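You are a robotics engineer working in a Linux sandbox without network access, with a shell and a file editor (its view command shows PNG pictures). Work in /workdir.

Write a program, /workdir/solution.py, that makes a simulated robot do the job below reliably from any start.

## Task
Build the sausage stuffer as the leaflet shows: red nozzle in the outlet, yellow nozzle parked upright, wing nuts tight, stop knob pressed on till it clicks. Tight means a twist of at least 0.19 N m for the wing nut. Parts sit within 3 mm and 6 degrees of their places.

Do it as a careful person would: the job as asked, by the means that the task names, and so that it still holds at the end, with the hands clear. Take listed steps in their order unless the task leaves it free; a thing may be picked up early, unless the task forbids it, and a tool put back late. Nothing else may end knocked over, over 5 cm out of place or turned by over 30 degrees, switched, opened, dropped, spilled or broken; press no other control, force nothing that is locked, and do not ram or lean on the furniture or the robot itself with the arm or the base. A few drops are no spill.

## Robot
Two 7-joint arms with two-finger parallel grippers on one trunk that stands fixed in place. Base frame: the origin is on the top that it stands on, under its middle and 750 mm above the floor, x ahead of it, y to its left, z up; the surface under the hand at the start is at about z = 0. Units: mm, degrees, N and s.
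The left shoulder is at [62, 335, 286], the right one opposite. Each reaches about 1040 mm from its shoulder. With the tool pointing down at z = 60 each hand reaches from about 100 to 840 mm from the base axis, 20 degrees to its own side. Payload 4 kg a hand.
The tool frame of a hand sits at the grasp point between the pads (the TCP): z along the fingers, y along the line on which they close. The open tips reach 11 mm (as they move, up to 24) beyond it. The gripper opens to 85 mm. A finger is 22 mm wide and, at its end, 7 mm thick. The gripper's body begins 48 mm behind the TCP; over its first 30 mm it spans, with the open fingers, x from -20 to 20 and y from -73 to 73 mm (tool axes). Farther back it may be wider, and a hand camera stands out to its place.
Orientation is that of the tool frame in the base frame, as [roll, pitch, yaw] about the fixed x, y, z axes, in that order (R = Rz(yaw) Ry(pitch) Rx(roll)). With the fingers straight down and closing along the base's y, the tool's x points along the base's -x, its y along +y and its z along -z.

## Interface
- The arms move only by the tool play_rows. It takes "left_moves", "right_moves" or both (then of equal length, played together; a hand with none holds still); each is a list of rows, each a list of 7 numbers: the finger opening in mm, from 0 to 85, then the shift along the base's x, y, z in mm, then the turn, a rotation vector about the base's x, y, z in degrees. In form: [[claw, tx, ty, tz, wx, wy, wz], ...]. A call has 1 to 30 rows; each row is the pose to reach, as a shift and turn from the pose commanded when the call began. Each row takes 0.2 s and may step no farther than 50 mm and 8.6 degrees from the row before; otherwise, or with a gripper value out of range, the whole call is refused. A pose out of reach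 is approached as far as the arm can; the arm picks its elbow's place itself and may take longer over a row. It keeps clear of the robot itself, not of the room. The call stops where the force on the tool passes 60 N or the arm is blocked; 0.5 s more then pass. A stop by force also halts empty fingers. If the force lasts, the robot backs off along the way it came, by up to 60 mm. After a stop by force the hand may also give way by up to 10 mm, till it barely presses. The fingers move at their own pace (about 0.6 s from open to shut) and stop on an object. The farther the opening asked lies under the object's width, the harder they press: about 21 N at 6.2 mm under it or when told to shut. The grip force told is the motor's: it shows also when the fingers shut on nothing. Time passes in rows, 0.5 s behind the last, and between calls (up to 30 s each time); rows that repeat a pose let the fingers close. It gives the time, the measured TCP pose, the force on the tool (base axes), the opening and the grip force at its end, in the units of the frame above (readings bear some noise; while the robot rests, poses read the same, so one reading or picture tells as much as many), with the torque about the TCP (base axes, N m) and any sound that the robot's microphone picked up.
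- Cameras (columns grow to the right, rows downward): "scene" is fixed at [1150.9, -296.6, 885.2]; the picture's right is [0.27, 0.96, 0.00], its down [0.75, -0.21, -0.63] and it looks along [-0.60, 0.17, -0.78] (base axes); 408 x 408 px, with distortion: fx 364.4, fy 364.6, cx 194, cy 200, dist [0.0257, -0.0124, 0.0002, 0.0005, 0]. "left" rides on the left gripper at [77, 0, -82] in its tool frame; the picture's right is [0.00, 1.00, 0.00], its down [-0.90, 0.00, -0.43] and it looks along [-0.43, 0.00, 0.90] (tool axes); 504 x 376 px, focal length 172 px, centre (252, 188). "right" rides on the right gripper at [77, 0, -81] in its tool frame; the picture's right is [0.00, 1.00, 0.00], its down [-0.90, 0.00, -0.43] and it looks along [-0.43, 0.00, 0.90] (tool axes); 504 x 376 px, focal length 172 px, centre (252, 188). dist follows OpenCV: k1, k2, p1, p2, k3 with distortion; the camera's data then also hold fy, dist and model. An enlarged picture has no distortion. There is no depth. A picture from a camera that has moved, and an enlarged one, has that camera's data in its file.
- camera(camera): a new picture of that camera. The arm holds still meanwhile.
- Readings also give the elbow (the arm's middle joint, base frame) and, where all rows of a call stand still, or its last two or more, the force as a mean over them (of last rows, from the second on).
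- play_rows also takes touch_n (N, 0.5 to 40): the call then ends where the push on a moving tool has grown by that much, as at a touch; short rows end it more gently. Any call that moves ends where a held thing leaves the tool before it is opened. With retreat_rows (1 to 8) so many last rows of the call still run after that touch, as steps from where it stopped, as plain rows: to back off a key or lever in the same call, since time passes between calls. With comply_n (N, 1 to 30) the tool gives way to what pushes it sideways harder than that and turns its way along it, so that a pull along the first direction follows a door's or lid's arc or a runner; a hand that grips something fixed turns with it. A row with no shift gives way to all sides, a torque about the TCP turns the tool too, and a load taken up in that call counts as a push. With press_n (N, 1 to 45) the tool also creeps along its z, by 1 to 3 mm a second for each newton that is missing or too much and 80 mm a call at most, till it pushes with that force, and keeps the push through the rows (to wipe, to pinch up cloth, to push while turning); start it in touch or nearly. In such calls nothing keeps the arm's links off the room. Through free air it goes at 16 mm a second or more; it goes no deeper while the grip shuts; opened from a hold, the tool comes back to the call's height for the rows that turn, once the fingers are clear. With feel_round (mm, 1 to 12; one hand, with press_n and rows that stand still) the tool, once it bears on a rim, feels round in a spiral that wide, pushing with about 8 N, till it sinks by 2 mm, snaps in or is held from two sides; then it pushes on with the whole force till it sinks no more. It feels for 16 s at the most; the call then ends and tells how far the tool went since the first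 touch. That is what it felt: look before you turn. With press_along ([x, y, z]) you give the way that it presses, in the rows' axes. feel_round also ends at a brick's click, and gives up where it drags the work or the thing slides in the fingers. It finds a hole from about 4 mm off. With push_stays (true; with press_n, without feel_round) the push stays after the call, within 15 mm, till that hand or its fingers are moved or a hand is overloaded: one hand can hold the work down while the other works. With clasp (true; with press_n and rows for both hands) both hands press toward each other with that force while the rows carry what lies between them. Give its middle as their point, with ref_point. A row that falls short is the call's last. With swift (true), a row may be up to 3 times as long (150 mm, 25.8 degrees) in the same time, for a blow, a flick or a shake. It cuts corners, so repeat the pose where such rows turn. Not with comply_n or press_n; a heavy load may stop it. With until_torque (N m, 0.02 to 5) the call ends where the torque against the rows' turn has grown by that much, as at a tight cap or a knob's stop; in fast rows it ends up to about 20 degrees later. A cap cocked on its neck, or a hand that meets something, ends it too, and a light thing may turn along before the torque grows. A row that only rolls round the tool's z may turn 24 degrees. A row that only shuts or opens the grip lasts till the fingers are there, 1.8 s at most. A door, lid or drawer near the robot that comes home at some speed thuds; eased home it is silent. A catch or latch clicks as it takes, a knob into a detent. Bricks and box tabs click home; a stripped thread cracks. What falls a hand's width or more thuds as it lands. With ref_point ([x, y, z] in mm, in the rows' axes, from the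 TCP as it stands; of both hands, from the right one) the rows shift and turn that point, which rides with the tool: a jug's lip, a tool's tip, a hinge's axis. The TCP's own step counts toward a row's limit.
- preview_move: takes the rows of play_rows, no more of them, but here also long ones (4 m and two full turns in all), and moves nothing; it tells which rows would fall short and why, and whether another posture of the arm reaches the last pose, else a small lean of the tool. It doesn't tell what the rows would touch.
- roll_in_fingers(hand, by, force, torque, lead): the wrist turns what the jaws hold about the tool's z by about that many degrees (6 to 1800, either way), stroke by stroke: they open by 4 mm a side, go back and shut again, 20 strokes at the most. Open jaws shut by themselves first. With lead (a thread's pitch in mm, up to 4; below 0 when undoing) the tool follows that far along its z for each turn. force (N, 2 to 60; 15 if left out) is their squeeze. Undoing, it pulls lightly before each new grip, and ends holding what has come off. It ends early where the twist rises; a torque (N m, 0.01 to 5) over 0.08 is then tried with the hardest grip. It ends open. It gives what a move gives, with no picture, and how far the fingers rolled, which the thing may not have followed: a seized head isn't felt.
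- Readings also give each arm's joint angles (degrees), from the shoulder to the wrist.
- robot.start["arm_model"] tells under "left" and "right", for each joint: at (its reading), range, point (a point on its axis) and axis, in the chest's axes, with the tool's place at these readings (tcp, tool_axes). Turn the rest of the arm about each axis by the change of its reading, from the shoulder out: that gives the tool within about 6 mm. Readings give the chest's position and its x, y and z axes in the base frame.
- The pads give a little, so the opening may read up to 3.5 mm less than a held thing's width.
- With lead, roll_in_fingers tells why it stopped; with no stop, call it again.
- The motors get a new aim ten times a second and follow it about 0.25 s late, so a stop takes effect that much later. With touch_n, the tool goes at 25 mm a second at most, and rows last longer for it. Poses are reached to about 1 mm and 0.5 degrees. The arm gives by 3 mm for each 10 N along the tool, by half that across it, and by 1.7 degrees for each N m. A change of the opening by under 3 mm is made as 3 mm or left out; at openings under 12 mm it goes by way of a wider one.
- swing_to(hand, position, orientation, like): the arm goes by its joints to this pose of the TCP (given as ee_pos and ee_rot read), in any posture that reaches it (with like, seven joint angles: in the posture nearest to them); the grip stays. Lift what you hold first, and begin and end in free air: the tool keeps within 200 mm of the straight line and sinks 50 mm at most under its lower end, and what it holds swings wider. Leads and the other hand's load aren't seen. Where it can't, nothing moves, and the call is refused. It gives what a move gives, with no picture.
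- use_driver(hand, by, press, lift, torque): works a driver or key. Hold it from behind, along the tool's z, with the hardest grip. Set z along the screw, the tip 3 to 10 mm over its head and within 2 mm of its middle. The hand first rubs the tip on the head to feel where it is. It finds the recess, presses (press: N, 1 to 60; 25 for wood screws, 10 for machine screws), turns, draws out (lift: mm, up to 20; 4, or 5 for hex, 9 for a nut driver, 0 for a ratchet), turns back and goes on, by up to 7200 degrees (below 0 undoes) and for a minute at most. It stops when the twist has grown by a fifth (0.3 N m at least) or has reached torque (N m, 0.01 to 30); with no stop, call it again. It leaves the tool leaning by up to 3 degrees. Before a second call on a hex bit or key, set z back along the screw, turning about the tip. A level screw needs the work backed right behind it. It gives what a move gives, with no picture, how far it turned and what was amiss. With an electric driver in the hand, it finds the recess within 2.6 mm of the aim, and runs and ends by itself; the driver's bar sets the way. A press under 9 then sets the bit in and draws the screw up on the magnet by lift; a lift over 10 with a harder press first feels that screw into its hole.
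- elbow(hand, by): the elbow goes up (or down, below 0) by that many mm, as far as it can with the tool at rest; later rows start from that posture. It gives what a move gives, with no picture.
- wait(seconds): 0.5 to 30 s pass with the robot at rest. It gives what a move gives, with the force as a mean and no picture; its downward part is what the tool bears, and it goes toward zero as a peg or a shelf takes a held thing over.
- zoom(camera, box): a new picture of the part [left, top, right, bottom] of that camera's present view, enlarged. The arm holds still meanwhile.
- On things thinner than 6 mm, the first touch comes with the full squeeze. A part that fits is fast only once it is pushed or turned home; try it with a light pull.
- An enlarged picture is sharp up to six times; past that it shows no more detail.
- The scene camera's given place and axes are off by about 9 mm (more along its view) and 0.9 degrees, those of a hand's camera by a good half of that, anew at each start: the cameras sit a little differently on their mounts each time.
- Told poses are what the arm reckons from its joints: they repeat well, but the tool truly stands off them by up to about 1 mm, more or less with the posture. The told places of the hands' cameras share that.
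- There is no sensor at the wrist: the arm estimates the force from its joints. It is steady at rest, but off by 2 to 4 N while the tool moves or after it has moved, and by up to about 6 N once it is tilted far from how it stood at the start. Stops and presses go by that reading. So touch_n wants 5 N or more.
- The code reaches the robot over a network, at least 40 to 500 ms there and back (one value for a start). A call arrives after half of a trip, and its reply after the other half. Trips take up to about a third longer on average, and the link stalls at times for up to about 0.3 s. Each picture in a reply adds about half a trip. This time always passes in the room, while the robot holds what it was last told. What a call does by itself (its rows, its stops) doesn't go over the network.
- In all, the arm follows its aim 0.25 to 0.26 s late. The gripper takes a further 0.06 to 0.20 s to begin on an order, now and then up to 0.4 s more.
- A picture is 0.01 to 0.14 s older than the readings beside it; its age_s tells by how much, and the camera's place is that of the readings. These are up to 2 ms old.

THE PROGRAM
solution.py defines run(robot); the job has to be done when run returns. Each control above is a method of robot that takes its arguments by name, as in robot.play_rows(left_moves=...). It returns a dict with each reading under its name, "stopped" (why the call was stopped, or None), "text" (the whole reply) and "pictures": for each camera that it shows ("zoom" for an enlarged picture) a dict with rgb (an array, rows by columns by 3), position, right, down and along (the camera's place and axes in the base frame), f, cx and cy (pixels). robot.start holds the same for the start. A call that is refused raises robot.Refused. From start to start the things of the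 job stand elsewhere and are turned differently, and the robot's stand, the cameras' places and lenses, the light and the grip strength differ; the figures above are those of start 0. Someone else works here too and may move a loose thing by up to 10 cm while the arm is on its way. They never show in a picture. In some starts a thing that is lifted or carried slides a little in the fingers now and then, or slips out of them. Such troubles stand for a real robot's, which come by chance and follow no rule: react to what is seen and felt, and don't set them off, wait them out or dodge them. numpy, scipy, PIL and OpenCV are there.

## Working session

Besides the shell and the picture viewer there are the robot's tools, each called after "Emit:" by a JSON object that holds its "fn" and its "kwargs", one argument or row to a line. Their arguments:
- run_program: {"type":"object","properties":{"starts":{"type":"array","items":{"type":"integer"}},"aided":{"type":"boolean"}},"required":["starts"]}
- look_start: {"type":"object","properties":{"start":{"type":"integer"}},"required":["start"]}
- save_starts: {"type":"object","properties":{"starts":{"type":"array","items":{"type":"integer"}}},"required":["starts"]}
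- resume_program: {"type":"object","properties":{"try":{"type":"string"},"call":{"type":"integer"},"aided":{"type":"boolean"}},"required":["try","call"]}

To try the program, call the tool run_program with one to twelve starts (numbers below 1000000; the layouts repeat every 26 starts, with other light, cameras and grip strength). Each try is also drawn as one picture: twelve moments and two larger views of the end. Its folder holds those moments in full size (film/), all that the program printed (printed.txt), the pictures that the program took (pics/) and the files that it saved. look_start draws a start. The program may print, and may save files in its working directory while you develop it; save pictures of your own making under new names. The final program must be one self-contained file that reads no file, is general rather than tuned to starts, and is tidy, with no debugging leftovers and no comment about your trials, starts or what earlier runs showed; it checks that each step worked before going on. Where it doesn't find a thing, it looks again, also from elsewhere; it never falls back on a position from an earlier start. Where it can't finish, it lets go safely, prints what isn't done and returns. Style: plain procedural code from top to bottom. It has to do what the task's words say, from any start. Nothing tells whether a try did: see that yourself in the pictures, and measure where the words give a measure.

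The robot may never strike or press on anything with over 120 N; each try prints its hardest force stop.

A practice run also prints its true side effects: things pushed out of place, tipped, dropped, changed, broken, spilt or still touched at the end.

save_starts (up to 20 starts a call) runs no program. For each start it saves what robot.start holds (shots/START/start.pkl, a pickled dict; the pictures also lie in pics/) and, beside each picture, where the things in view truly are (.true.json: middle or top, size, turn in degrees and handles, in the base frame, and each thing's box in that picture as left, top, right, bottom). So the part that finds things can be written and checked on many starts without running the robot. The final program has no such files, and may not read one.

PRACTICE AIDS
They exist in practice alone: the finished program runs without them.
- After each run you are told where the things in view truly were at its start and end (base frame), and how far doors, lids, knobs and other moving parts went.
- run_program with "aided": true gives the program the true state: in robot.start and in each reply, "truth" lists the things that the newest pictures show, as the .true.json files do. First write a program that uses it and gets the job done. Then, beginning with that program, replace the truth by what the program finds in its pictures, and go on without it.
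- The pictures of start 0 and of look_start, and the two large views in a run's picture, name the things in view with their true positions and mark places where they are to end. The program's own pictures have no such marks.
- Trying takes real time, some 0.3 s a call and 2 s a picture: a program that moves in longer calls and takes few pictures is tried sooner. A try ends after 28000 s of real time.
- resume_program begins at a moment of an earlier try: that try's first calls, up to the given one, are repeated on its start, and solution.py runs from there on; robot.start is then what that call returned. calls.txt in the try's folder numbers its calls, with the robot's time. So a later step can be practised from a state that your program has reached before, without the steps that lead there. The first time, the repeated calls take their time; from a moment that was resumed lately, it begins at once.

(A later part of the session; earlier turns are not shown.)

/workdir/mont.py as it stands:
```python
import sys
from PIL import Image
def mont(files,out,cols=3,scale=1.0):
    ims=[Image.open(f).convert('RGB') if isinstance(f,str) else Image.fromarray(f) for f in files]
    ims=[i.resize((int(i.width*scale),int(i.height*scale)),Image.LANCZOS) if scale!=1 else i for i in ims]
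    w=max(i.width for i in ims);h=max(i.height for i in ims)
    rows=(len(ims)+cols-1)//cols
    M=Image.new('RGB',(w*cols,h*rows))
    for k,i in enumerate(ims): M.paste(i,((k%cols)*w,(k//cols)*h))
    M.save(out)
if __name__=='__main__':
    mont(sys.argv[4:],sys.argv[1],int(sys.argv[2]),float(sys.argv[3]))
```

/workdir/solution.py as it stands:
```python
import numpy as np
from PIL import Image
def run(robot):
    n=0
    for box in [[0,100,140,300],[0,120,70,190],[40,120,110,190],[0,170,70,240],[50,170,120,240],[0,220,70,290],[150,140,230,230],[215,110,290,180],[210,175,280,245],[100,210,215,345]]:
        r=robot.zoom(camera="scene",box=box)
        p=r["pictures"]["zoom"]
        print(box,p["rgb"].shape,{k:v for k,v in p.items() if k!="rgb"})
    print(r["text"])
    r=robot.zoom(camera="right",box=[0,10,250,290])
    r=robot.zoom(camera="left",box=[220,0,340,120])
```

View /tmp/a.png

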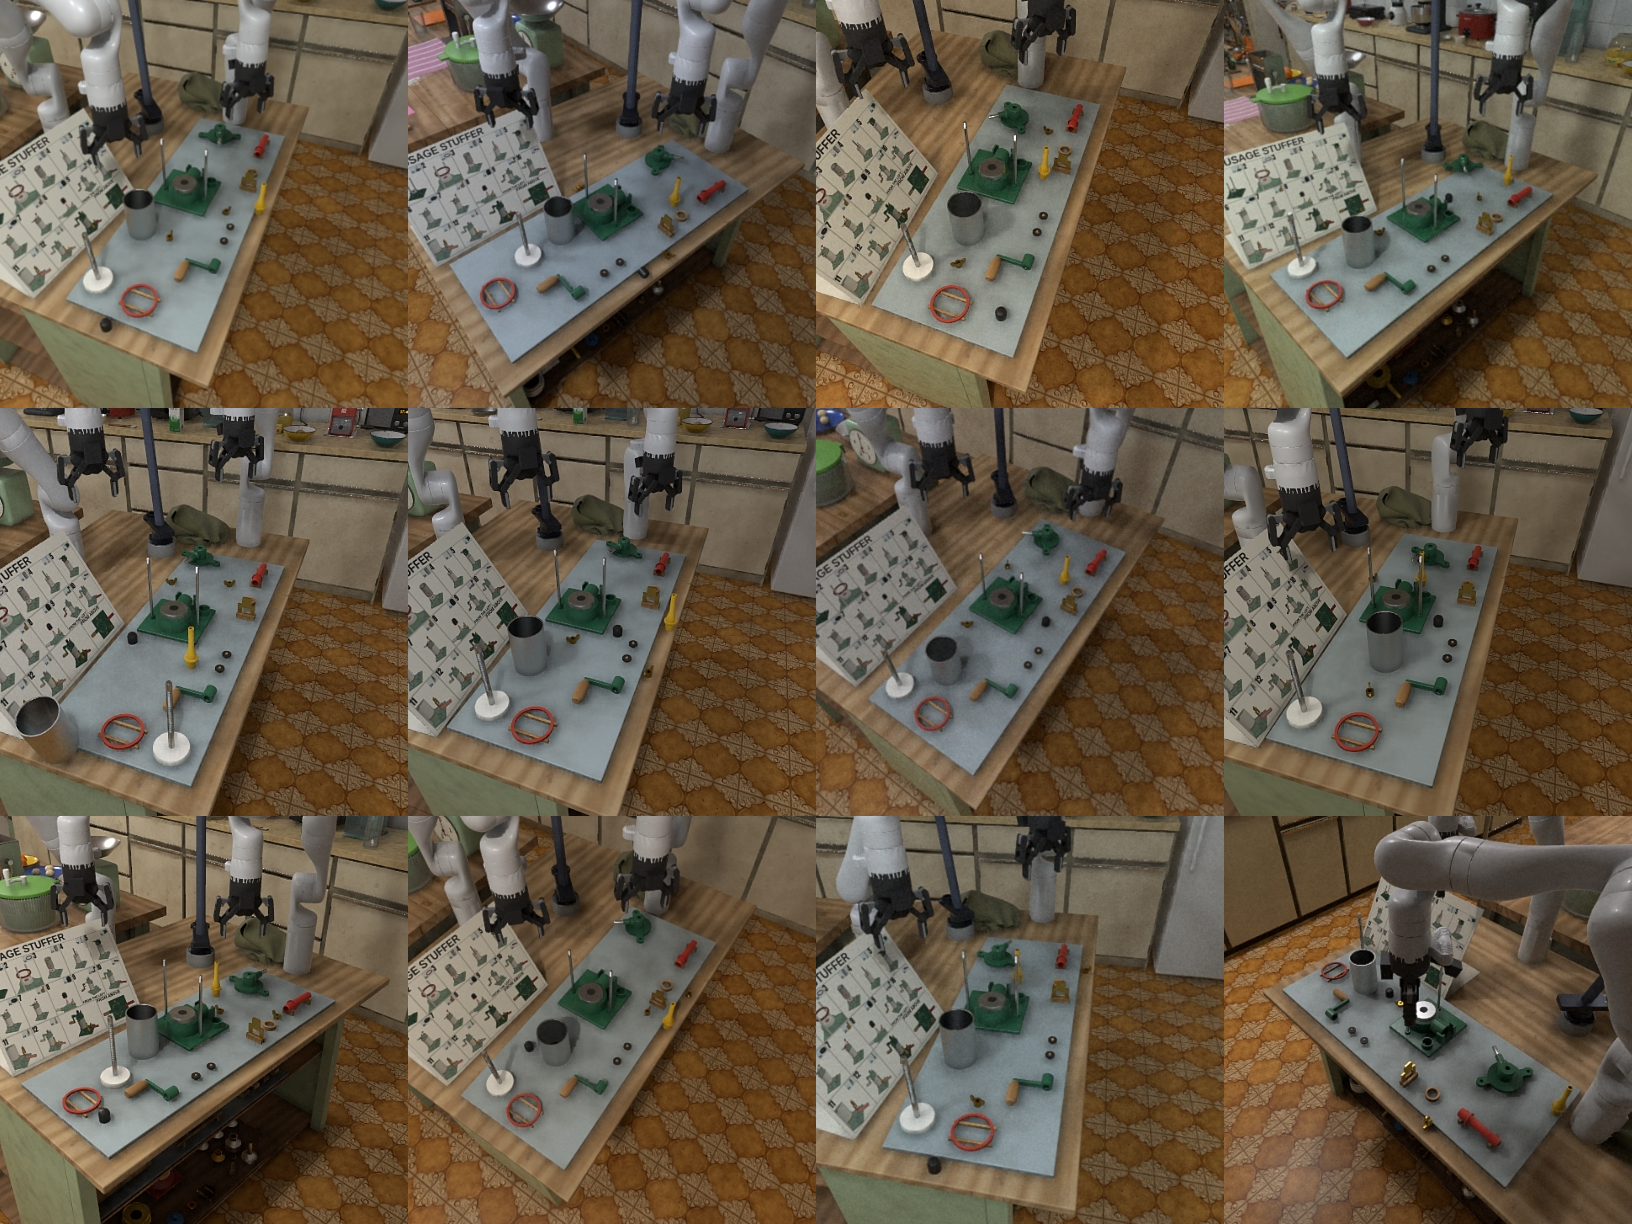

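```bash
cd /workdir; cat > tr.py <<'E'
import json,numpy as np,pickle
def truth(s):
    T={}
    for c in ['scene','left','right']:
        for t in json.load(open(f'shots/{s}/pics/000_{c}.true.json'))['things']:
            T[(t['name'],tuple(t['centre']))]=t
    return list(T.values())
E
python3 - <<'E'
from tr import *
rows={}
for s in range(26):
    T=truth(s)
    bed=[t for t in T if t['name']=='stuffer bed'][0]
    a=np.radians(135);u=np.array([np.cos(a),np.sin(a)]);v=np.array([-u[1],u[0]])
    for t in T:
        d=np.array(t['centre'][:2])-bed['centre'][:2]
        rows.setdefault(t['name'],[]).append(f"{s}:({d@u:.0f},{d@v:.0f},{t['foot_top_z'][0]:.0f}|{(t['yaw']-135+180)%360-180:.0f}{'' if t['tilt']==0 else ' t%d'%t['tilt']})")
for k,v in rows.items(): print(k,' '.join(v));print()
print({ (t['name'],tuple(t['size'])) for s in range(26) for t in truth(s)})
print({k for s in range(26) for t in truth(s) for k in t})
E
```

```text
barrel gasket 0:(-393,-45,20|0) 1:(-393,-45,20|0) 2:(-393,-45,20|0) 3:(-392,-45,20|0) 4:(-393,-45,20|0) 5:(-393,-45,20|0) 6:(-393,-45,20|0) 7:(-393,-45,20|0) 8:(-393,-45,20|0) 9:(-393,-45,20|0) 10:(-393,-45,20|0) 11:(-393,-45,20|0) 12:(-393,-45,20|0) 13:(-393,-45,20|0) 14:(-392,-45,20|0) 15:(-393,-45,20|0) 16:(-392,-45,20|0) 17:(-393,-45,20|0) 18:(-393,-45,20|0) 19:(-393,-45,20|0) 20:(-393,-45,20|0) 21:(-393,-45,20|0) 22:(-393,-45,20|0) 23:(-393,-45,20|0) 24:(-393,-45,20|0) 25:(-393,-45,20|0)

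stuffer barrel 0:(-249,18,12|-84) 1:(-187,57,12|52) 2:(-154,16,12|-93) 3:(-200,-5,12|58) 4:(-247,1,12|177) 5:(-472,64,-2|165 t15) 6:(-234,45,12|52) 7:(-280,1,12|-70) 8:(-185,-31,12|178) 9:(-156,11,12|-18) 10:(-215,-13,12|93) 11:(-184,41,12|5) 12:(-270,-13,12|87) 13:(-267,-18,12|-126) 14:(-202,-8,12|-163) 15:(-206,32,12|-94) 16:(-256,-18,12|-115) 17:(-185,-11,12|66) 18:(-153,-4,12|72) 19:(-383,-167,12|89) 20:(-275,-23,12|33) 21:(-154,-27,12|-167) 22:(-230,52,12|66) 23:(-262,-4,12|-128) 24:(-176,37,12|-18) 25:(-205,20,12|19)

stuffer piston 0:(-368,-172,12|171) 1:(-382,75,12|0) 2:(-272,4,12|-176) 3:(-334,65,12|58) 4:(-380,75,12|0) 5:(-395,-153,12|90) 6:(-378,59,12|-85) 7:(-381,76,12|0) 8:(-380,75,12|0) 9:(-284,-32,12|10) 10:(-370,54,12|-84) 11:(-381,74,12|0) 12:(-380,75,12|0) 13:(-380,75,12|0) 14:(-381,76,12|0) 15:(-431,67,12|-88) 16:(-410,55,12|-180) 17:(-362,61,12|-168) 18:(-383,-149,12|167) 19:(-382,75,12|0) 20:(-380,75,12|0) 21:(-354,49,12|86) 22:(-393,-153,12|131) 23:(-382,75,12|0) 24:(-441,59,12|-160) 25:(-380,75,12|0)

gear head 0:(346,-1,12|161) 1:(301,1,12|18) 2:(304,51,12|126) 3:(240,48,12|-51) 4:(338,113,12|45) 5:(339,71,12|-15) 6:(350,5,12|-22) 7:(313,63,12|-61) 8:(263,-3,12|-27) 9:(318,23,12|179) 10:(327,62,12|-53) 11:(286,43,12|162) 12:(250,21,12|-32) 13:(252,1,12|-135) 14:(330,119,12|-94) 15:(283,47,12|124) 16:(218,-3,12|-64) 17:(355,55,12|79) 18:(274,-14,12|165) 19:(308,27,12|178) 20:(340,54,12|72) 21:(214,103,12|177) 22:(322,16,12|161) 23:(216,47,12|-90) 24:(206,64,12|-94) 25:(350,78,12|-86)

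thick washer 0:(-146,-170,20|0) 0:(-91,-170,20|0) 1:(-146,-170,20|0) 1:(-91,-170,20|0) 2:(-146,-170,20|0) 2:(-91,-170,20|0) 3:(-146,-170,20|0) 3:(-91,-170,20|0) 4:(-146,-170,20|0) 4:(-91,-170,20|0) 5:(-146,-170,20|0) 5:(-91,-170,20|0) 6:(-146,-170,20|0) 6:(-91,-170,20|0) 7:(-146,-170,20|0) 7:(-91,-170,20|0) 8:(-146,-170,20|0) 8:(-91,-170,20|0) 9:(-146,-170,20|0) 9:(-91,-170,20|0) 10:(-146,-170,20|0) 10:(-91,-170,20|0) 11:(-146,-170,20|0) 11:(-91,-170,20|0) 12:(-146,-170,20|0) 12:(-91,-170,20|0) 13:(-146,-170,20|0) 13:(-91,-170,20|0) 14:(-146,-170,20|0) 14:(-91,-170,20|0) 15:(-146,-170,20|0) 15:(-91,-170,20|0) 16:(-146,-170,20|0) 16:(-91,-170,20|0) 17:(-146,-170,20|0) 17:(-91,-170,20|0) 18:(-146,-170,20|0) 18:(-91,-170,20|0) 19:(-146,-170,20|0) 19:(-91,-170,20|0) 20:(-146,-170,20|0) 20:(-91,-170,20|0) 21:(-146,-170,20|0) 21:(-91,-170,20|0) 22:(-146,-170,20|0) 22:(-91,-170,20|0) 23:(-146,-170,20|0) 23:(-91,-170,20|0) 24:(-146,-170,20|0) 24:(-91,-170,20|0) 25:(-146,-170,20|0) 25:(-91,-170,20|0)

stuffer crank 0:(-266,-140,11|0 t90) 1:(-266,-140,11|0 t90) 2:(-265,-141,11|0 t90) 3:(-266,-140,11|0 t90) 4:(-265,-141,11|0 t90) 5:(-266,-140,11|0 t90) 6:(-265,-141,11|0 t90) 7:(-266,-140,11|0 t90) 8:(-265,-141,11|0 t90) 9:(-265,-141,11|0 t90) 10:(-265,-141,11|0 t90) 11:(-265,-141,11|0 t90) 12:(-265,-141,11|0 t90) 13:(-266,-140,11|0 t90) 14:(-266,-140,11|0 t90) 15:(-265,-141,11|0 t90) 16:(-265,-141,11|0 t90) 17:(-266,-140,11|0 t90) 18:(-266,-140,11|0 t90) 19:(-266,-140,11|0 t90) 20:(-265,-141,11|0 t90) 21:(-265,-141,11|0 t90) 22:(-265,-141,11|0 t90) 23:(-266,-140,11|0 t90) 24:(-266,-140,11|0 t90) 25:(-265,-141,11|0 t90)

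wide nozzle 0:(306,-155,17|34 t90) 1:(306,-155,17|34 t90) 2:(307,-156,17|34 t90) 3:(306,-155,17|34 t90) 4:(307,-156,17|33 t90) 5:(306,-155,17|34 t90) 6:(307,-156,17|34 t90) 7:(306,-155,17|34 t90) 8:(307,-156,17|34 t90) 9:(307,-156,17|34 t90) 10:(306,-155,17|34 t90) 11:(307,-156,17|33 t90) 12:(306,-155,17|34 t90) 13:(306,-155,17|34 t90) 14:(306,-155,17|34 t90) 15:(306,-155,17|34 t90) 16:(307,-156,17|34 t90) 17:(306,-155,17|34 t90) 18:(306,-155,17|34 t90) 19:(306,-155,17|34 t90) 20:(307,-156,17|34 t90) 21:(306,-155,17|33 t90) 22:(306,-155,17|34 t90) 23:(306,-155,17|34 t90) 24:(306,-155,17|34 t90) 25:(307,-156,17|33 t90)

thin nozzle 0:(216,-129,12|-4) 1:(15,-227,0|94) 2:(185,-110,12|85) 3:(47,-129,12|-50) 4:(368,-64,12|-103) 5:(-153,-100,12|154) 6:(25,-241,0|6) 7:(181,-103,12|-139) 8:(134,-25,12|-18) 9:(194,68,12|-69) 10:(44,-228,0|150) 11:(156,-35,12|-149) 12:(414,21,12|98) 13:(50,-156,12|-83) 14:(182,-228,0|-80) 15:(160,-116,12|-23) 16:(404,64,12|-79) 17:(214,-163,12|-80) 18:(15,-152,12|50) 19:(217,-84,12|-90) 20:(188,28,12|-118) 21:(132,-126,12|-119) 22:(136,-205,12|0) 23:(264,-210,12|107) 24:(155,-84,12|60) 25:(277,-92,12|-70)

nozzle fork 0:(88,-170,12|0 t3) 1:(87,-170,12|0 t3) 2:(88,-170,12|0 t3) 3:(88,-170,12|0 t3) 4:(88,-170,12|0 t3) 5:(88,-170,12|0 t3) 6:(88,-170,12|0 t3) 7:(87,-170,12|0 t3) 8:(88,-170,12|0 t3) 9:(88,-170,12|0 t3) 10:(88,-170,12|0 t3) 11:(87,-170,12|0 t3) 12:(88,-170,12|0 t3) 13:(88,-170,12|0 t3) 14:(88,-170,12|0 t3) 15:(88,-170,12|0 t3) 16:(88,-170,12|0 t3) 17:(88,-170,12|0 t3) 18:(87,-170,12|0 t3) 19:(87,-170,12|0 t3) 20:(88,-170,12|0 t3) 21:(88,-170,12|0 t3) 22:(87,-170,12|0 t3) 23:(87,-170,12|0 t3) 24:(88,-170,12|0 t3) 25:(88,-170,12|0 t3)

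wing nut 0:(57,-169,12|-24) 0:(77,-240,0|-58) 1:(-190,-28,12|-89) 1:(-37,-141,12|64) 2:(35,-232,0|30) 2:(4,144,-7|1 t90) 3:(-294,-20,12|-136) 3:(231,-88,12|163) 4:(-141,44,12|-105) 4:(218,-53,12|139) 5:(238,-76,12|28) 5:(185,98,12|35) 6:(-127,-19,12|38) 6:(-161,-230,0|-109) 7:(-127,52,12|-139) 7:(138,88,12|124) 8:(-291,-33,12|-65) 8:(112,120,12|-111) 9:(124,-8,12|-9) 9:(218,-146,12|-12) 10:(43,-159,12|90) 10:(180,-231,0|-76) 11:(-315,-35,12|-19) 11:(271,-234,0|-157) 12:(206,-225,-8|-172 t57) 12:(-124,6,12|132) 13:(194,-235,0|-83) 13:(156,138,-3|136 t13) 14:(-143,-117,12|-48) 14:(193,15,12|-132) 15:(129,-6,12|35) 15:(-66,-235,0|140) 16:(-37,-240,0|-154) 16:(45,-243,-7|0 t90) 17:(124,-165,12|0) 17:(140,150,0|-138) 18:(117,91,12|-92) 18:(-192,97,12|65) 19:(251,-248,0|104) 19:(198,-229,0|-45) 20:(27,-160,12|-99) 20:(211,-31,12|-4) 21:(-16,-240,0|-154) 21:(214,-25,12|91) 22:(-272,-231,0|88) 22:(-231,-34,12|-113) 23:(-138,39,12|-71) 23:(156,-88,12|43) 24:(114,-233,0|-140) 24:(-41,-153,12|141) 25:(-112,86,12|-134) 25:(3,119,12|-113)

stop knob 0:(4,-124,12|-147) 1:(-471,-1,0|27) 2:(-59,-233,-5|-4 t90) 3:(-376,-160,12|97) 4:(138,15,12|-27) 5:(-118,77,12|118) 6:(-59,-118,12|57) 7:(7,-137,12|-128) 8:(-23,-117,12|-160) 9:(-387,-122,12|41) 10:(-243,61,12|-104) 11:(-471,8,0|48) 12:(-182,13,12|44) 13:(-128,-11,12|13) 14:(3,-231,0|85) 15:(-284,-10,12|-166) 16:(-410,-137,12|-101) 17:(129,10,12|119) 18:(-40,-243,0|-114) 19:(-299,-45,12|124) 20:(-183,97,12|-148) 21:(-357,-135,12|123) 22:(140,-103,12|-141) 23:(-11,-239,0|-124) 24:(-352,-127,12|-179) 25:(115,20,12|-143)

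stuffer bed 0:(0,0,12|0) 1:(0,0,12|0) 2:(0,0,12|0) 3:(0,0,12|0) 4:(0,0,12|0) 5:(0,0,12|0) 6:(0,0,12|0) 7:(0,0,12|0) 8:(0,0,12|0) 9:(0,0,12|0) 10:(0,0,12|0) 11:(0,0,12|0) 12:(0,0,12|0) 13:(0,0,12|0) 14:(0,0,12|0) 15:(0,0,12|0) 16:(0,0,12|0) 17:(0,0,12|0) 18:(0,0,12|0) 19:(0,0,12|0) 20:(0,0,12|0) 21:(0,0,12|0) 22:(0,0,12|0) 23:(0,0,12|0) 24:(0,0,12|0) 25:(0,0,12|0)

sausage stuffer leaflet 0:(-250,270,0|-2) 1:(-257,267,0|-7) 2:(-272,241,0|1) 3:(-252,250,0|3) 4:(-263,264,0|-5) 5:(-258,235,0|0) 6:(-267,238,0|3) 7:(-233,274,0|-1) 8:(-260,228,0|1) 9:(-234,260,0|-1) 10:(-238,264,0|-2) 11:(-221,255,0|-8) 12:(-261,224,0|0) 13:(-222,262,0|-1) 14:(-256,243,0|5) 15:(-223,247,0|-6) 16:(-264,264,0|0) 17:(-221,266,0|-6) 18:(-227,241,0|-1) 19:(-238,248,0|2) 20:(-240,250,0|-2) 21:(-247,254,0|-3) 22:(-261,265,0|-9) 23:(-263,255,0|-6) 24:(-235,255,0|1) 25:(-251,272,0|-1)

stuffer board 0:(-11,-45,0|0) 1:(-11,-45,0|0) 2:(-11,-45,0|0) 3:(-11,-45,0|0) 4:(-11,-45,0|0) 5:(-11,-45,0|0) 6:(-11,-45,0|0) 7:(-11,-45,0|0) 8:(-11,-45,0|0) 9:(-11,-45,0|0) 10:(-11,-45,0|0) 11:(-11,-45,0|0) 12:(-11,-45,0|0) 13:(-11,-45,0|0) 14:(-11,-45,0|0) 15:(-11,-45,0|0) 16:(-11,-45,0|0) 17:(-11,-45,0|0) 18:(-11,-45,0|0) 19:(-11,-45,0|0) 20:(-11,-45,0|0) 21:(-11,-45,0|0) 22:(-11,-45,0|0) 23:(-11,-45,0|0) 24:(-11,-45,0|0) 25:(-11,-45,0|0)

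{('thin nozzle', (33.0, 33.0, 115.0)), ('nozzle fork', (4.0, 48.0, 70.0)), ('stuffer bed', (162.0, 170.0, 201.0)), ('barrel gasket', (86.0, 86.0, 6.0)), ('stuffer board', (880.0, 340.0, 32.0)), ('stuffer piston', (73.0, 73.0, 184.0)), ('stuffer barrel', (80.0, 80.0, 120.0)), ('sausage stuffer leaflet', (420.0, 193.0, 265.0)), ('gear head', (132.0, 158.0, 52.0)), ('wide nozzle', (33.0, 33.0, 115.0)), ('wing nut', (18.0, 38.0, 21.0)), ('stop knob', (26.0, 26.0, 27.0)), ('stuffer crank', (89.0, 26.0, 96.0)), ('thick washer', (23.0, 23.0, 4.0))}
{'centre', 'size', 'yaw', 'box', 'foot_top_z', 'tilt', 'name'}
```

View /workdir/runs/002_start0/film.png

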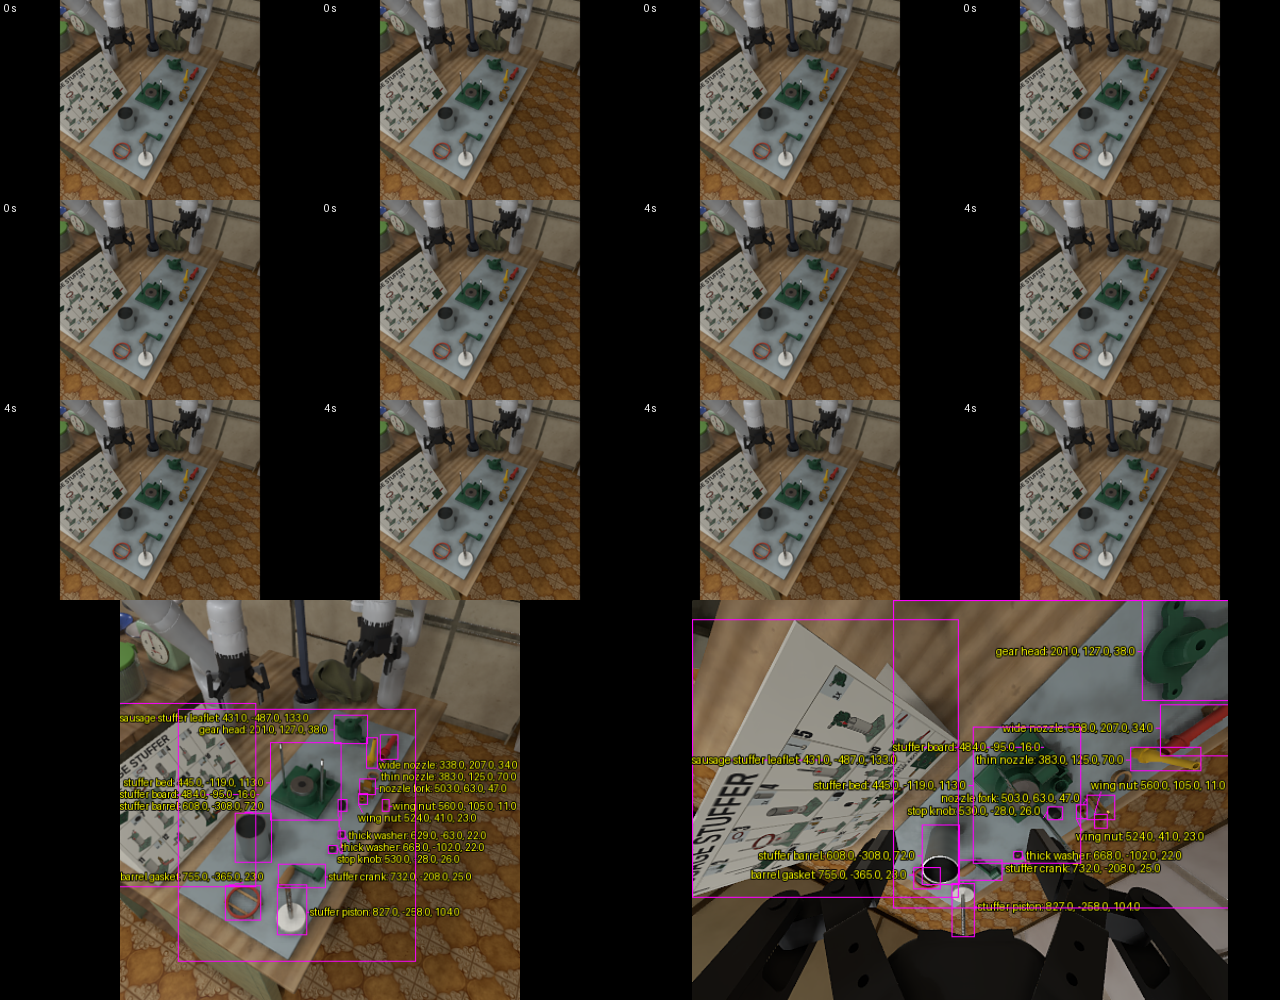

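```bash
cd /workdir; cat > lib0.py <<'E'
import numpy as np, cv2, pickle
from scipy.spatial.transform import Rotation as Rot
S={}
def eul(e): return Rot.from_euler('xyz',e,degrees=True).as_matrix()
def rv(v): return Rot.from_rotvec(np.asarray(v,float),degrees=True).as_matrix()
def down(yaw,tilt=0):
    # tool x points along yaw
    a=np.radians(yaw); x=np.array([np.cos(a),np.sin(a),0]); z=np.array([0,0,-1.]); 
    return np.column_stack([x,np.cross(z,x),z])@rv([0,tilt,0])
def init(robot):
    S['robot']=robot; S['r']=robot.start
    for h in('left','right'):
        S[h]=dict(p=np.array(robot.start[h+'_ee_pos']),R=eul(robot.start[h+'_ee_rot']),w=robot.start[h+'_width'] if robot.start[h+'_width']<85 else 85)
def meas(h):
    return np.array(S['r'][h+'_ee_pos']),eul(S['r'][h+'_ee_rot'])
def go(h,p=None,R=None,w=None,step=40,rstep=8,hold=0,**kw):
    c=S[h]; p=c['p'] if p is None else np.array(p,float); R=c['R'] if R is None else R; w=c['w'] if w is None else w
    while True:
        d=p-c['p']; r=Rot.from_matrix(R@c['R'].T).as_rotvec(degrees=True)
        n=max(1,int(np.ceil(max(np.linalg.norm(d)/step,np.linalg.norm(r)/rstep))))
        m=min(n,30-hold)
        rows=[[w,*(d*k/n),*(r*k/n)] for k in range(1,m+1)]
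        rows+=[rows[-1]]*hold
        rep=getattr(S['robot'],'play_rows')(**{h+'_moves':[[float(x) for x in q] for q in rows]},**kw)
        S['r']=rep
        c['p']=c['p']+d*m/n; c['R']=rv(r*m/n)@c['R']; c['w']=w
        if rep['stopped']:
            print('STOP',rep['stopped']); c['p'],c['R']=meas(h); return rep
        if m==n: return rep
CAMP=np.array([77,0,-81.5]); CAMR=np.array([[0,1,0],[-.903,0,-.43],[-.43,0,.903]]).T
def lookpose(target,dist,yaw,elev=90):
    # camera axis through target; tool x along yaw; elev = angle of the view under the horizontal
    R=down(yaw,0)@rv([0,25.46-(90-elev),0])
    along=R@CAMR[:,2]
    return np.array(target)-along*dist-R@CAMP,R
def proj(pic,P):
    d=np.asarray(P,float)-pic['position']; z=d@pic['along']
    return np.stack([pic['cx']+pic['f']*(d@pic['right'])/z,pic['cy']+pic['f']*(d@pic['down'])/z],-1)
def campic(h):
    p,R=meas(h); C=R@CAMR
    return dict(position=p+R@CAMP,right=C[:,0],down=C[:,1],along=C[:,2],f=171.6,cx=252,cy=188)
def zoomat(h,P,rad):
    c=campic(h); u=proj(c,P); z=(np.array(P)-c['position'])@c['along']; r=max(rad*171.6/z,31)
    b=[u[0]-r*1.34,u[1]-r,u[0]+r*1.34,u[1]+r]
    b=[int(np.clip(round(x),0,m)) for x,m in zip(b,[504,376,504,376])]
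    return S['robot'].zoom(camera=h,box=b)['pictures']['zoom']
E
cat > body.py <<'E'
def run(robot):
    init(robot)
    bed=np.array([445.2,-119,0]); u=np.array([-1,1,0])/2**.5; v=np.array([-1,-1,0])/2**.5; z=np.array([0,0,1.])
    B=lambda a,b,c: bed+a*u+b*v+c*z
    r=go('left',S['left']['p']+[0,150,50]); print(r['text'], r.keys(), r.get('pictures',{}).keys())
    # leaflet
    p,R=lookpose(B(-250,230,140),330,45,38)
    print(p)
    r=go('right',[p[0],p[1],400],down(135)); print(r['text'])
    r=go('right',[p[0],p[1],400],R); print(r['text'])
    r=go('right',[p[0],p[1],300],R); print(r['text'])
    robot.camera(camera='right')
    for b in (-390,-300,-210,-120):
        for c,d in ((200,265),(130,225),(60,190)):
            zoomat('right',B(b,d,c),55)
E
cat lib0.py body.py > solution.py
```

```text
(no output)
```

Emit:
{"fn": "run_program", "kwargs": {
  "starts": [0]
}}

```text
start 0: the program ran to its end; ended at 11 s after 17 calls; force stops 0; side effects: none; picture: runs/004_start0/film.png
truly, at the start (base frame, mm): barrel gasket middle [755.0, -365.0, 23.0], turned 135.0 degrees; stuffer barrel middle [608.0, -308.0, 72.0], turned 51.0 degrees; stuffer piston middle [827.0, -258.0, 104.0], turned -54.0 degrees; gear head middle [201.0, 127.0, 38.0], turned -64.0 degrees; thick washer middle [668.0, -102.0, 22.0], turned 135.0 degrees; thick washer middle [629.0, -63.0, 22.0], turned 135.0 degrees; stuffer crank middle [732.0, -208.0, 25.0], turned 135.0 degrees; wide nozzle middle [338.0, 207.0, 34.0], turned 169.0 degrees; thin nozzle middle [383.0, 125.0, 70.0], turned 131.0 degrees; nozzle fork middle [503.0, 63.0, 47.0], turned 135.0 degrees; wing nut middle [524.0, 41.0, 23.0], turned 111.0 degrees; wing nut middle [560.0,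 105.0, 11.0], turned 77.0 degrees; stop knob middle [530.0, -28.0, 26.0], turned -12.0 degrees; stuffer bed middle [445.0, -119.0, 113.0], turned 135.0 degrees; sausage stuffer leaflet middle [431.0, -487.0, 133.0], turned 133.0 degrees; stuffer board middle [484.0, -95.0, 16.0], turned 135.0 degrees
truly, at the end (base frame, mm): barrel gasket middle [755.0, -365.0, 23.0], turned 135.0 degrees; stuffer barrel middle [608.0, -308.0, 72.0], turned 51.0 degrees; stuffer piston middle [827.0, -258.0, 104.0], turned -54.0 degrees; gear head middle [201.0, 127.0, 38.0], turned -64.0 degrees; thick washer middle [668.0, -102.0, 22.0], turned 135.0 degrees; thick washer middle [629.0, -63.0, 22.0], turned 135.0 degrees; stuffer crank middle [732.0, -208.0, 25.0], turned 135.0 degrees; wide nozzle middle [338.0, 207.0, 34.0], turned 169.0 degrees; thin nozzle middle [383.0, 125.0, 70.0], turned 131.0 degrees; nozzle fork middle [503.0, 63.0, 47.0], turned 135.0 degrees; wing nut middle [524.0, 41.0, 23.0], turned 111.0 degrees; wing nut middle [560.0, 105.0, 11.0], turned 77.0 degrees; stop knob middle [530.0, -28.0, 26.0], turned -12.0 degrees; sausage stuffer leaflet middle [431.0, -487.0, 133.0], turned 133.0 degrees; stuffer bed middle [445.0, -119.0, 113.0], turned 135.0 degrees; stuffer board middle [484.0, -95.0, 16.0], turned 135.0 degrees
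urn about the tool's z of", 'chest position', 'chest axes', 'pictures']) dict_keys([])
[ 568.79774646 -348.95564413  304.67807569]
clock: 3.5
left_ee_pos: [367.0, 234.0, 406.4]
left_ee_rot: [180.0, 0.0, -179.9]
left_wrist_force: [-0.5, -0.4, -0.4]
left_torque: [-0.09, -0.23, -0.08]
left_width: 85.2
left_gripper_force: 0.1
left_joint angles: [8.4, 1.3, -9.0, 87.0, 0.3, 91.7, 162.5]
left_elbow: [69.2, 333.8, 707.0]
right_ee_pos: [568.7, -349.3, 400.2]
right_ee_rot: [180.0, -0.5, 135.0]
right_wrist_force: [-2.1, 0.6, -0.8]
right_torque: [-0.11, -0.37, 0.06]
right_width: 85.2
right_gripper_force: 0.2
right_joint angles: [147.9, -39.8, 109.1, 53.1, 38.8, 107.3, 114.8]
right_elbow: [291.1, -458.9, 613.1]
right joints allow a turn about the tool's z of: [310.0, -70.0]
chest position: [-0.0, 0.1, 285.9]
chest axes: [[1.0, 0.0, 0.0], [0.0, 1.0, 0.0], [0.0, 0.0, 1.0]]
clock: 6.2
left_ee_pos: [367.1, 234.1, 406.3]
left_ee_rot: [180.0, 0.0, -179.9]
left_wrist_force: [-0.4, -0.6, -0.3]
left_torque: [-0.08, -0.22, -0.09]
left_width: 85.2
left_gripper_force: 0.0
left_joint angles: [8.4, 1.3, -9.0, 87.0, 0.2, 91.7, 162.6]
left_elbow: [69.2, 333.8, 707.0]
right_ee_pos: [567.5, -349.5, 399.2]
right_ee_rot: [-175.4, 19.4, 71.7]
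right_wrist_force: [0.4, -0.6, -0.8]
right_torque: [0.11, 0.01, -0.01]
right_width: 85.2
right_gripper_force: 0.0
right_joint angles: [175.3, -39.9, 151.8, 38.6, 34.1, 117.7, 63.7]
right_elbow: [328.1, -335.1, 611.1]
right hand out of reach, approached as far as the arm can: row 9 (row 9: joint 1, 6 at its end (1 is at the shoulder); short by 1.0 mm and 3.0 degrees)
right joints allow a turn about the tool's z of: [230.0, -110.0]
chest position: [-0.0, 0.1, 285.9]
chest axes: [[1.0, 0.0, 0.0], [0.0, 1.0, 0.0], [0.0, 0.0, 1.0]]
clock: 7.5
left_ee_pos: [367.0, 234.1, 406.4]
left_ee_rot: [180.0, 0.0, -179.9]
left_wrist_force: [-0.3, -0.5, -0.3]
left_torque: [-0.08, -0.2, -0.09]
left_width: 85.2
left_gripper_force: 0.0
left_joint angles: [8.4, 1.3, -8.9, 87.0, 0.2, 91.7, 162.6]
left_elbow: [69.2, 333.8, 707.0]
right_ee_pos: [567.8, -350.1, 298.8]
right_ee_rot: [-175.4, 19.6, 71.8]
right_wrist_force: [0.1, -1.2, 0.0]
right_torque: [0.29, -0.04, -0.14]
right_width: 85.2
right_gripper_force: 0.1
right_joint angles: [167.4, -41.2, 141.2, 59.4, 36.9, 102.4, 51.9]
right_elbow: [330.9, -373.0, 605.0]
right joints allow a turn about the tool's z of: [230.0, -130.0]
chest position: [-0.0, 0.1, 285.9]
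chest axes: [[1.0, 0.0, 0.0], [0.0, 1.0, 0.0], [0.0, 0.0, 1.0]]
```

```bash
cd /workdir; head -30 runs/004_start0/printed.txt | cut -c1-900 | tail -16; cat runs/004_start0/calls.txt | head -8; python3 mont.py /tmp/a.png 3 1 $(ls runs/004_start0/pics/*zoom*.png)
```

```text
right_gripper_force: 0.1
right_joint angles: [120.4, -30.7, 74.5, 100.6, 29.5, 88.7, 130.9]
right_elbow: [175.1, -505.1, 651.1]
left joints allow a turn about the tool's z of: [10.0, -330.0]
chest position: [-0.0, 0.1, 285.9]
chest axes: [[1.0, 0.0001, 0.0], [-0.0001, 1.0, 0.0], [0.0, 0.0, 1.0]] dict_keys(['stopped', 'text', 'clock', 'left_ee_pos', 'left_ee_rot', 'left_wrist_force', 'left_torque', 'left_width', 'left_gripper_force', 'left_joint angles', 'left_elbow', 'right_ee_pos', 'right_ee_rot', 'right_wrist_force', 'right_torque', 'right_width', 'right_gripper_force', 'right_joint angles', 'right_elbow', "left joints allow a turn about the tool's z of", 'chest position', 'chest axes', 'pictures']) dict_keys([])
[ 568.79774646 -348.95564413  304.67807569]
clock: 3.5
left_ee_pos: [367.0, 234.0, 406.4]
left_ee_rot: [180.0, 0.0, -179.9]
left_wrist_force: [-0.5, -0.4, -0.4]
left_torque: [-0.09, -0.23, -0.08]
left_width: 85.2
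left_gripper_force: 0.1
left_joint angles: [8.4, 1.3, -9.0, 87.0, 0.3, 91.7, 162.5]
left_elbow: [69.2, 333.8, 707.0]
1 1.6 s play_rows
2 3.5 s play_rows
3 6.2 s play_rows
4 7.5 s play_rows
5 7.7 s camera
6 8.0 s zoom
7 8.3 s zoom
8 8.6 s zoom
```

View /tmp/a.png

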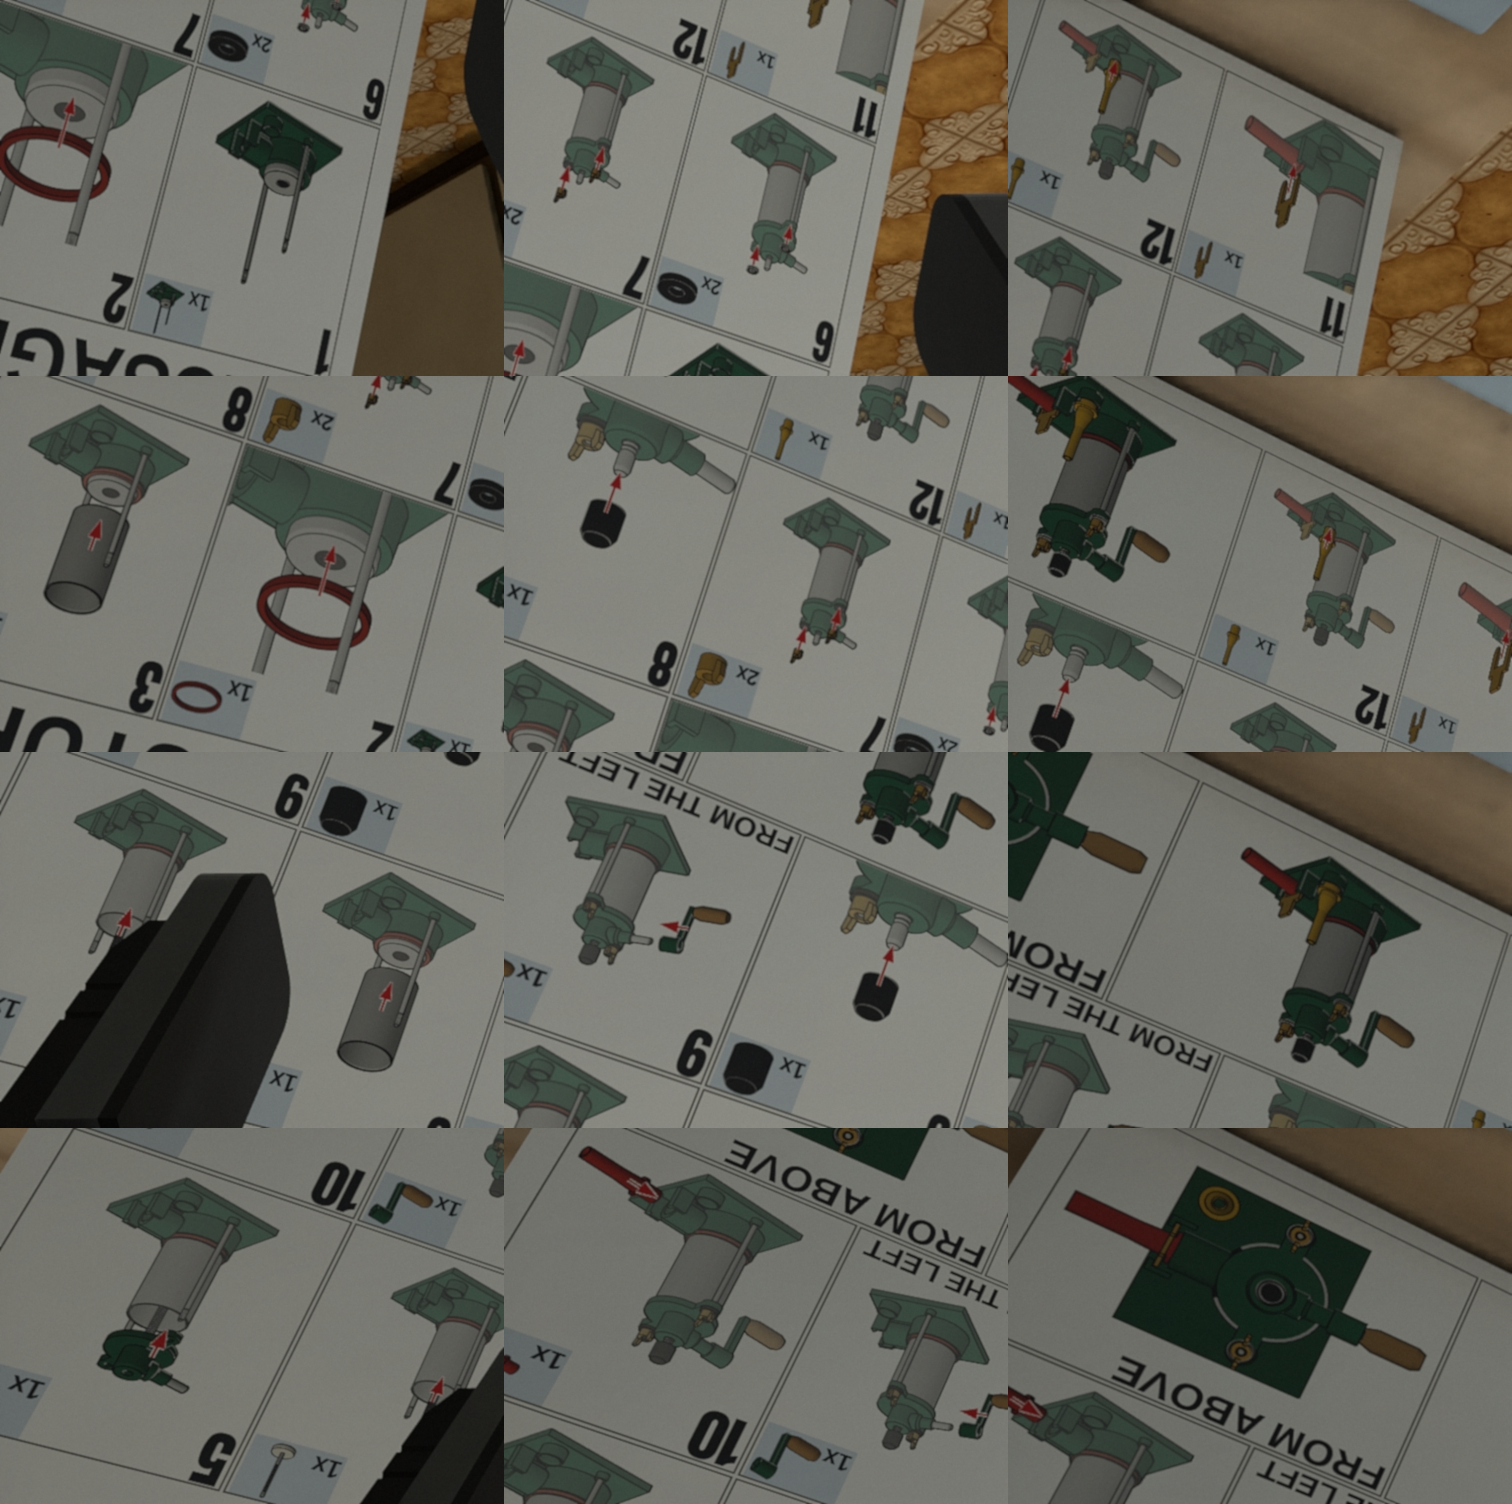

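```bash
cd /workdir; cat > kin0.py <<'E'
def arm_init(start):
    for h in('left','right'):
        m=start['arm_model'][h]; C=np.array(start['chest axes']).T; c=np.array(start['chest position'])
        S[h+'m']=dict(at=np.array(m['at']),lim=np.array(m['range']),pt=np.array(m['point'])@C.T+c,ax=np.array(m['axis'])@C.T,tcp=C@m['tcp']+c,R=C@np.array(m['tool_axes']).T)
def fk(h,q):
    m=S[h+'m']; Rs=Rot.from_rotvec(m['ax']*np.radians(q-m['at'])[:,None]).as_matrix()
    R=np.eye(3); t=np.zeros(3); P=np.zeros((7,3)); A=np.zeros((7,3))
    for i in range(7):
        P[i]=R@m['pt'][i]+t; A[i]=R@m['ax'][i]
        t=t+R@(m['pt'][i]-Rs[i]@m['pt'][i]); R=R@Rs[i]
    return R@m['tcp']+t,R@m['R'],P,A
def ik(h,p,R,q0,it=60):
    m=S[h+'m']; q=np.array(q0,float); lo,hi=m['lim'].T
    for k in range(it):
        t,Q,P,A=fk(h,q)
        e=np.r_[p-t,200*Rot.from_matrix(R@Q.T).as_rotvec()]
        J=np.vstack([np.cross(A,t-P).T,200*A.T])
        Ji=J.T@np.linalg.inv(J@J.T+100*np.eye(6))
        g=np.cross(A,P[3]-P)[:,2]*(np.arange(7)<3)/1000
        g=g-0.3*((q-(lo+hi)/2)/((hi-lo)/2))**7
        dq=Ji@e+(np.eye(7)-Ji@J)@g*(k<it-8)
        dq*=min(1,0.3/np.abs(dq).max()) if np.abs(dq).max()>0 else 1
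        q=np.clip(q+np.degrees(dq),lo+2,hi-2)
    t,Q,P,A=fk(h,q)
    return q,np.linalg.norm(np.r_[p-t,200*Rot.from_matrix(R@Q.T).as_rotvec()]),P
def bestik(h,p,R):
    q0=np.array(S['r'][h+'_joint angles']); best=None
    for d7 in(0,120,-120):
        q=q0.copy(); q[6]=d7
        q,e,P=ik(h,p,R,q)
        if e<1.5:
            lo,hi=S[h+'m']['lim'].T; c=np.max(np.abs((q-(lo+hi)/2)/((hi-lo)/2)))
            if best is None or c<best[0]: best=(c,q)
    return None if best is None else best[1]
def sync(h):
    S[h]['p'],S[h]['R']=meas(h)
def travel(h,p,R,zs=380):
    p=np.array(p,float); c=S[h]
    if c['p'][2]<zs-60: go(h,[c['p'][0],c['p'][1],zs-50]); sync(h)
    for z in (zs,zs-50,zs-80):
        top=np.array([p[0],p[1],max(z,p[2])]); q=bestik(h,top,R)
        if q is not None: break
    else: print('unreachable',h,p.round()); return False
    try:
        S['r']=S['robot'].swing_to(hand=h,position=top.tolist(),orientation=Rot.from_matrix(R).as_euler('xyz',degrees=True).tolist(),like=q.tolist())
    except S['robot'].Refused as e:
        print('refused',e); return False
    sync(h); go(h,p,R,hold=1); sync(h)
    return True
E
cat > body.py <<'E'
def run(robot):
    init(robot); arm_init(robot.start)
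    bed=np.array([445.2,-48.3,0]); u=np.array([-1,1,0])/2**.5; v=np.array([-1,-1,0])/2**.5; z=np.array([0,0,1.])
    B=lambda a,b,c: bed+a*u+b*v+c*z
    go('right',[300,-450,450])
    def view(h,P,dist,yaw,elev,zs):
        p,R=lookpose(P,dist,yaw,elev)
        if travel(h,p,R):
            for Q,r in zs: zoomat(h,Q,r)
            print(S['r'][h+'_joint angles'],S['r']['clock'])
    view('left',B(0,0,50),400,135,90,[(B(0,0,50),100),(B(-20,0,60),40),(B(50,0,40),50),(B(-20,60,213),20),(B(-20,-60,213),20)])
    view('left',B(60,0,45),260,135,35,[(B(60,0,45),45),(B(0,0,60),100),(B(-20,60,200),20)])
    view('left',B(30,0,45),330,45,35,[(B(60,0,45),45),(B(0,0,60),100),(B(-20,0,60),45),(B(-20,-60,200),20)])
    view('left',B(304,51,40),230,180,90,[(B(304,51,40),90),(B(304,51,60),40)])
    view('left',B(306,-155,34),230,169,90,[(B(306,-155,34),60)])
    view('left',B(88,-170,50),230,135,40,[(B(88,-170,50),45),(B(185,-110,70),70)])
    travel('left',[300,450,420],down(180))
    view('right',B(-265,-141,25),250,180,80,[(B(-265,-141,25),60),(B(-393,-45,25),60),(B(-146,-170,22),20),(B(-272,4,100),110),(B(-272,4,185),20),(B(-154,16,130),50)])
E
cat lib0.py kin0.py body.py > solution.py
```

```text
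(no output)
```

Emit:
{"fn": "run_program", "kwargs": {
  "starts": [2]
}}

```text
start 2: the program ran to its end; ended at 80 s after 30 calls; force stops 0; side effects: none; picture: runs/005_start2/film.png
truly, at the start (base frame, mm): barrel gasket middle [755.0, -295.0, 23.0], turned 135.0 degrees; stuffer barrel middle [543.0, -169.0, 72.0], turned 42.0 degrees; stuffer piston middle [634.0, -244.0, 104.0], turned -41.0 degrees; gear head middle [194.0, 130.0, 38.0], turned -99.0 degrees; thick washer middle [668.0, -32.0, 22.0], turned 135.0 degrees; thick washer middle [629.0, 7.0, 22.0], turned 135.0 degrees; stuffer crank middle [732.0, -137.0, 25.0], turned 135.0 degrees; wide nozzle middle [338.0, 278.0, 34.0], turned 169.0 degrees; thin nozzle middle [392.0, 160.0, 70.0], turned -140.0 degrees; nozzle fork middle [503.0, 133.0, 47.0], turned 135.0 degrees; wing nut middle [584.0, 140.0, 11.0], turned 165.0 degrees; wing nut middle [340.0, -148.0, 8.0], turned 136.0 degrees; stop knob middle [652.0, 74.0, 13.0], turned 131.0 degrees; sausage stuffer leaflet middle [467.0, -412.0, 133.0], turned 136.0 degrees; stuffer bed middle [445.0, -49.0, 113.0], turned 135.0 degrees; stuffer board middle [484.0, -25.0, 16.0], turned 135.0 degrees
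truly, at the end (base frame, mm): barrel gasket middle [755.0, -295.0, 23.0], turned 135.0 degrees; stuffer barrel middle [543.0, -169.0, 72.0], turned 42.0 degrees; stuffer piston middle [634.0, -244.0, 104.0], turned -41.0 degrees; gear head middle [194.0, 130.0, 38.0], turned -99.0 degrees; thick washer middle [668.0, -32.0, 22.0], turned 135.0 degrees; thick washer middle [629.0, 7.0, 22.0], turned 135.0 degrees; stuffer crank middle [732.0, -137.0, 25.0], turned 135.0 degrees; wide nozzle middle [338.0, 278.0, 34.0], turned 169.0 degrees; thin nozzle middle [392.0, 160.0, 70.0], turned -140.0 degrees; nozzle fork middle [503.0, 133.0, 47.0], turned 135.0 degrees; wing nut middle [584.0, 140.0, 11.0], turned 165.0 degrees; wing nut middle [340.0, -148.0, 8.0], turned 136.0 degrees; stop knob middle [652.0, 74.0, 13.0], turned 131.0 degrees; sausage stuffer leaflet middle [467.0, -412.0, 133.0], turned 136.0 degrees
unreachable left [470. -73. 343.]
[-102.8, -12.0, -134.4, 140.2, -82.7, 14.1, -90.9] 21.0
[5.2, 47.8, -16.6, 62.4, -13.8, 85.2, -59.9] 31.7
[-2.7, 30.4, -50.1, 116.1, 5.2, 61.6, 129.9] 47.3
[-19.6, 40.7, -48.6, 99.7, 22.7, 78.8, 153.3] 53.8
[-12.9, 19.0, -28.7, 126.4, -12.8, 16.2, -135.9] 73.9
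unreachable right [ 741. -136.  172.]
```

```bash
cd /workdir; ls runs; d=$(ls -d runs/*|tail -1); ls $d/pics/*zoom*.png | wc -l;  python3 mont.py /tmp/a.png 3 1 $(ls $d/pics/*zoom*.png|head -12); python3 mont.py /tmp/b.png 3 1 $(ls $d/pics/*zoom*.png|tail -n +13)
```

```text
002_start0
004_start0
005_start2
12Traceback (most recent call last):
  File "/workdir/mont.py", line 12, in <module>
    mont(sys.argv[4:],sys.argv[1],int(sys.argv[2]),float(sys.argv[3]))
    ~~~~^^^^^^^^^^^^^^^^^^^^^^^^^^^^^^^^^^^^^^^^^^^^^^^^^^^^^^^^^^^^^^
  File "/workdir/mont.py", line 6, in mont
    w=max(i.width for i in ims);h=max(i.height for i in ims)
ValueError: max() iterable argument is empty
```

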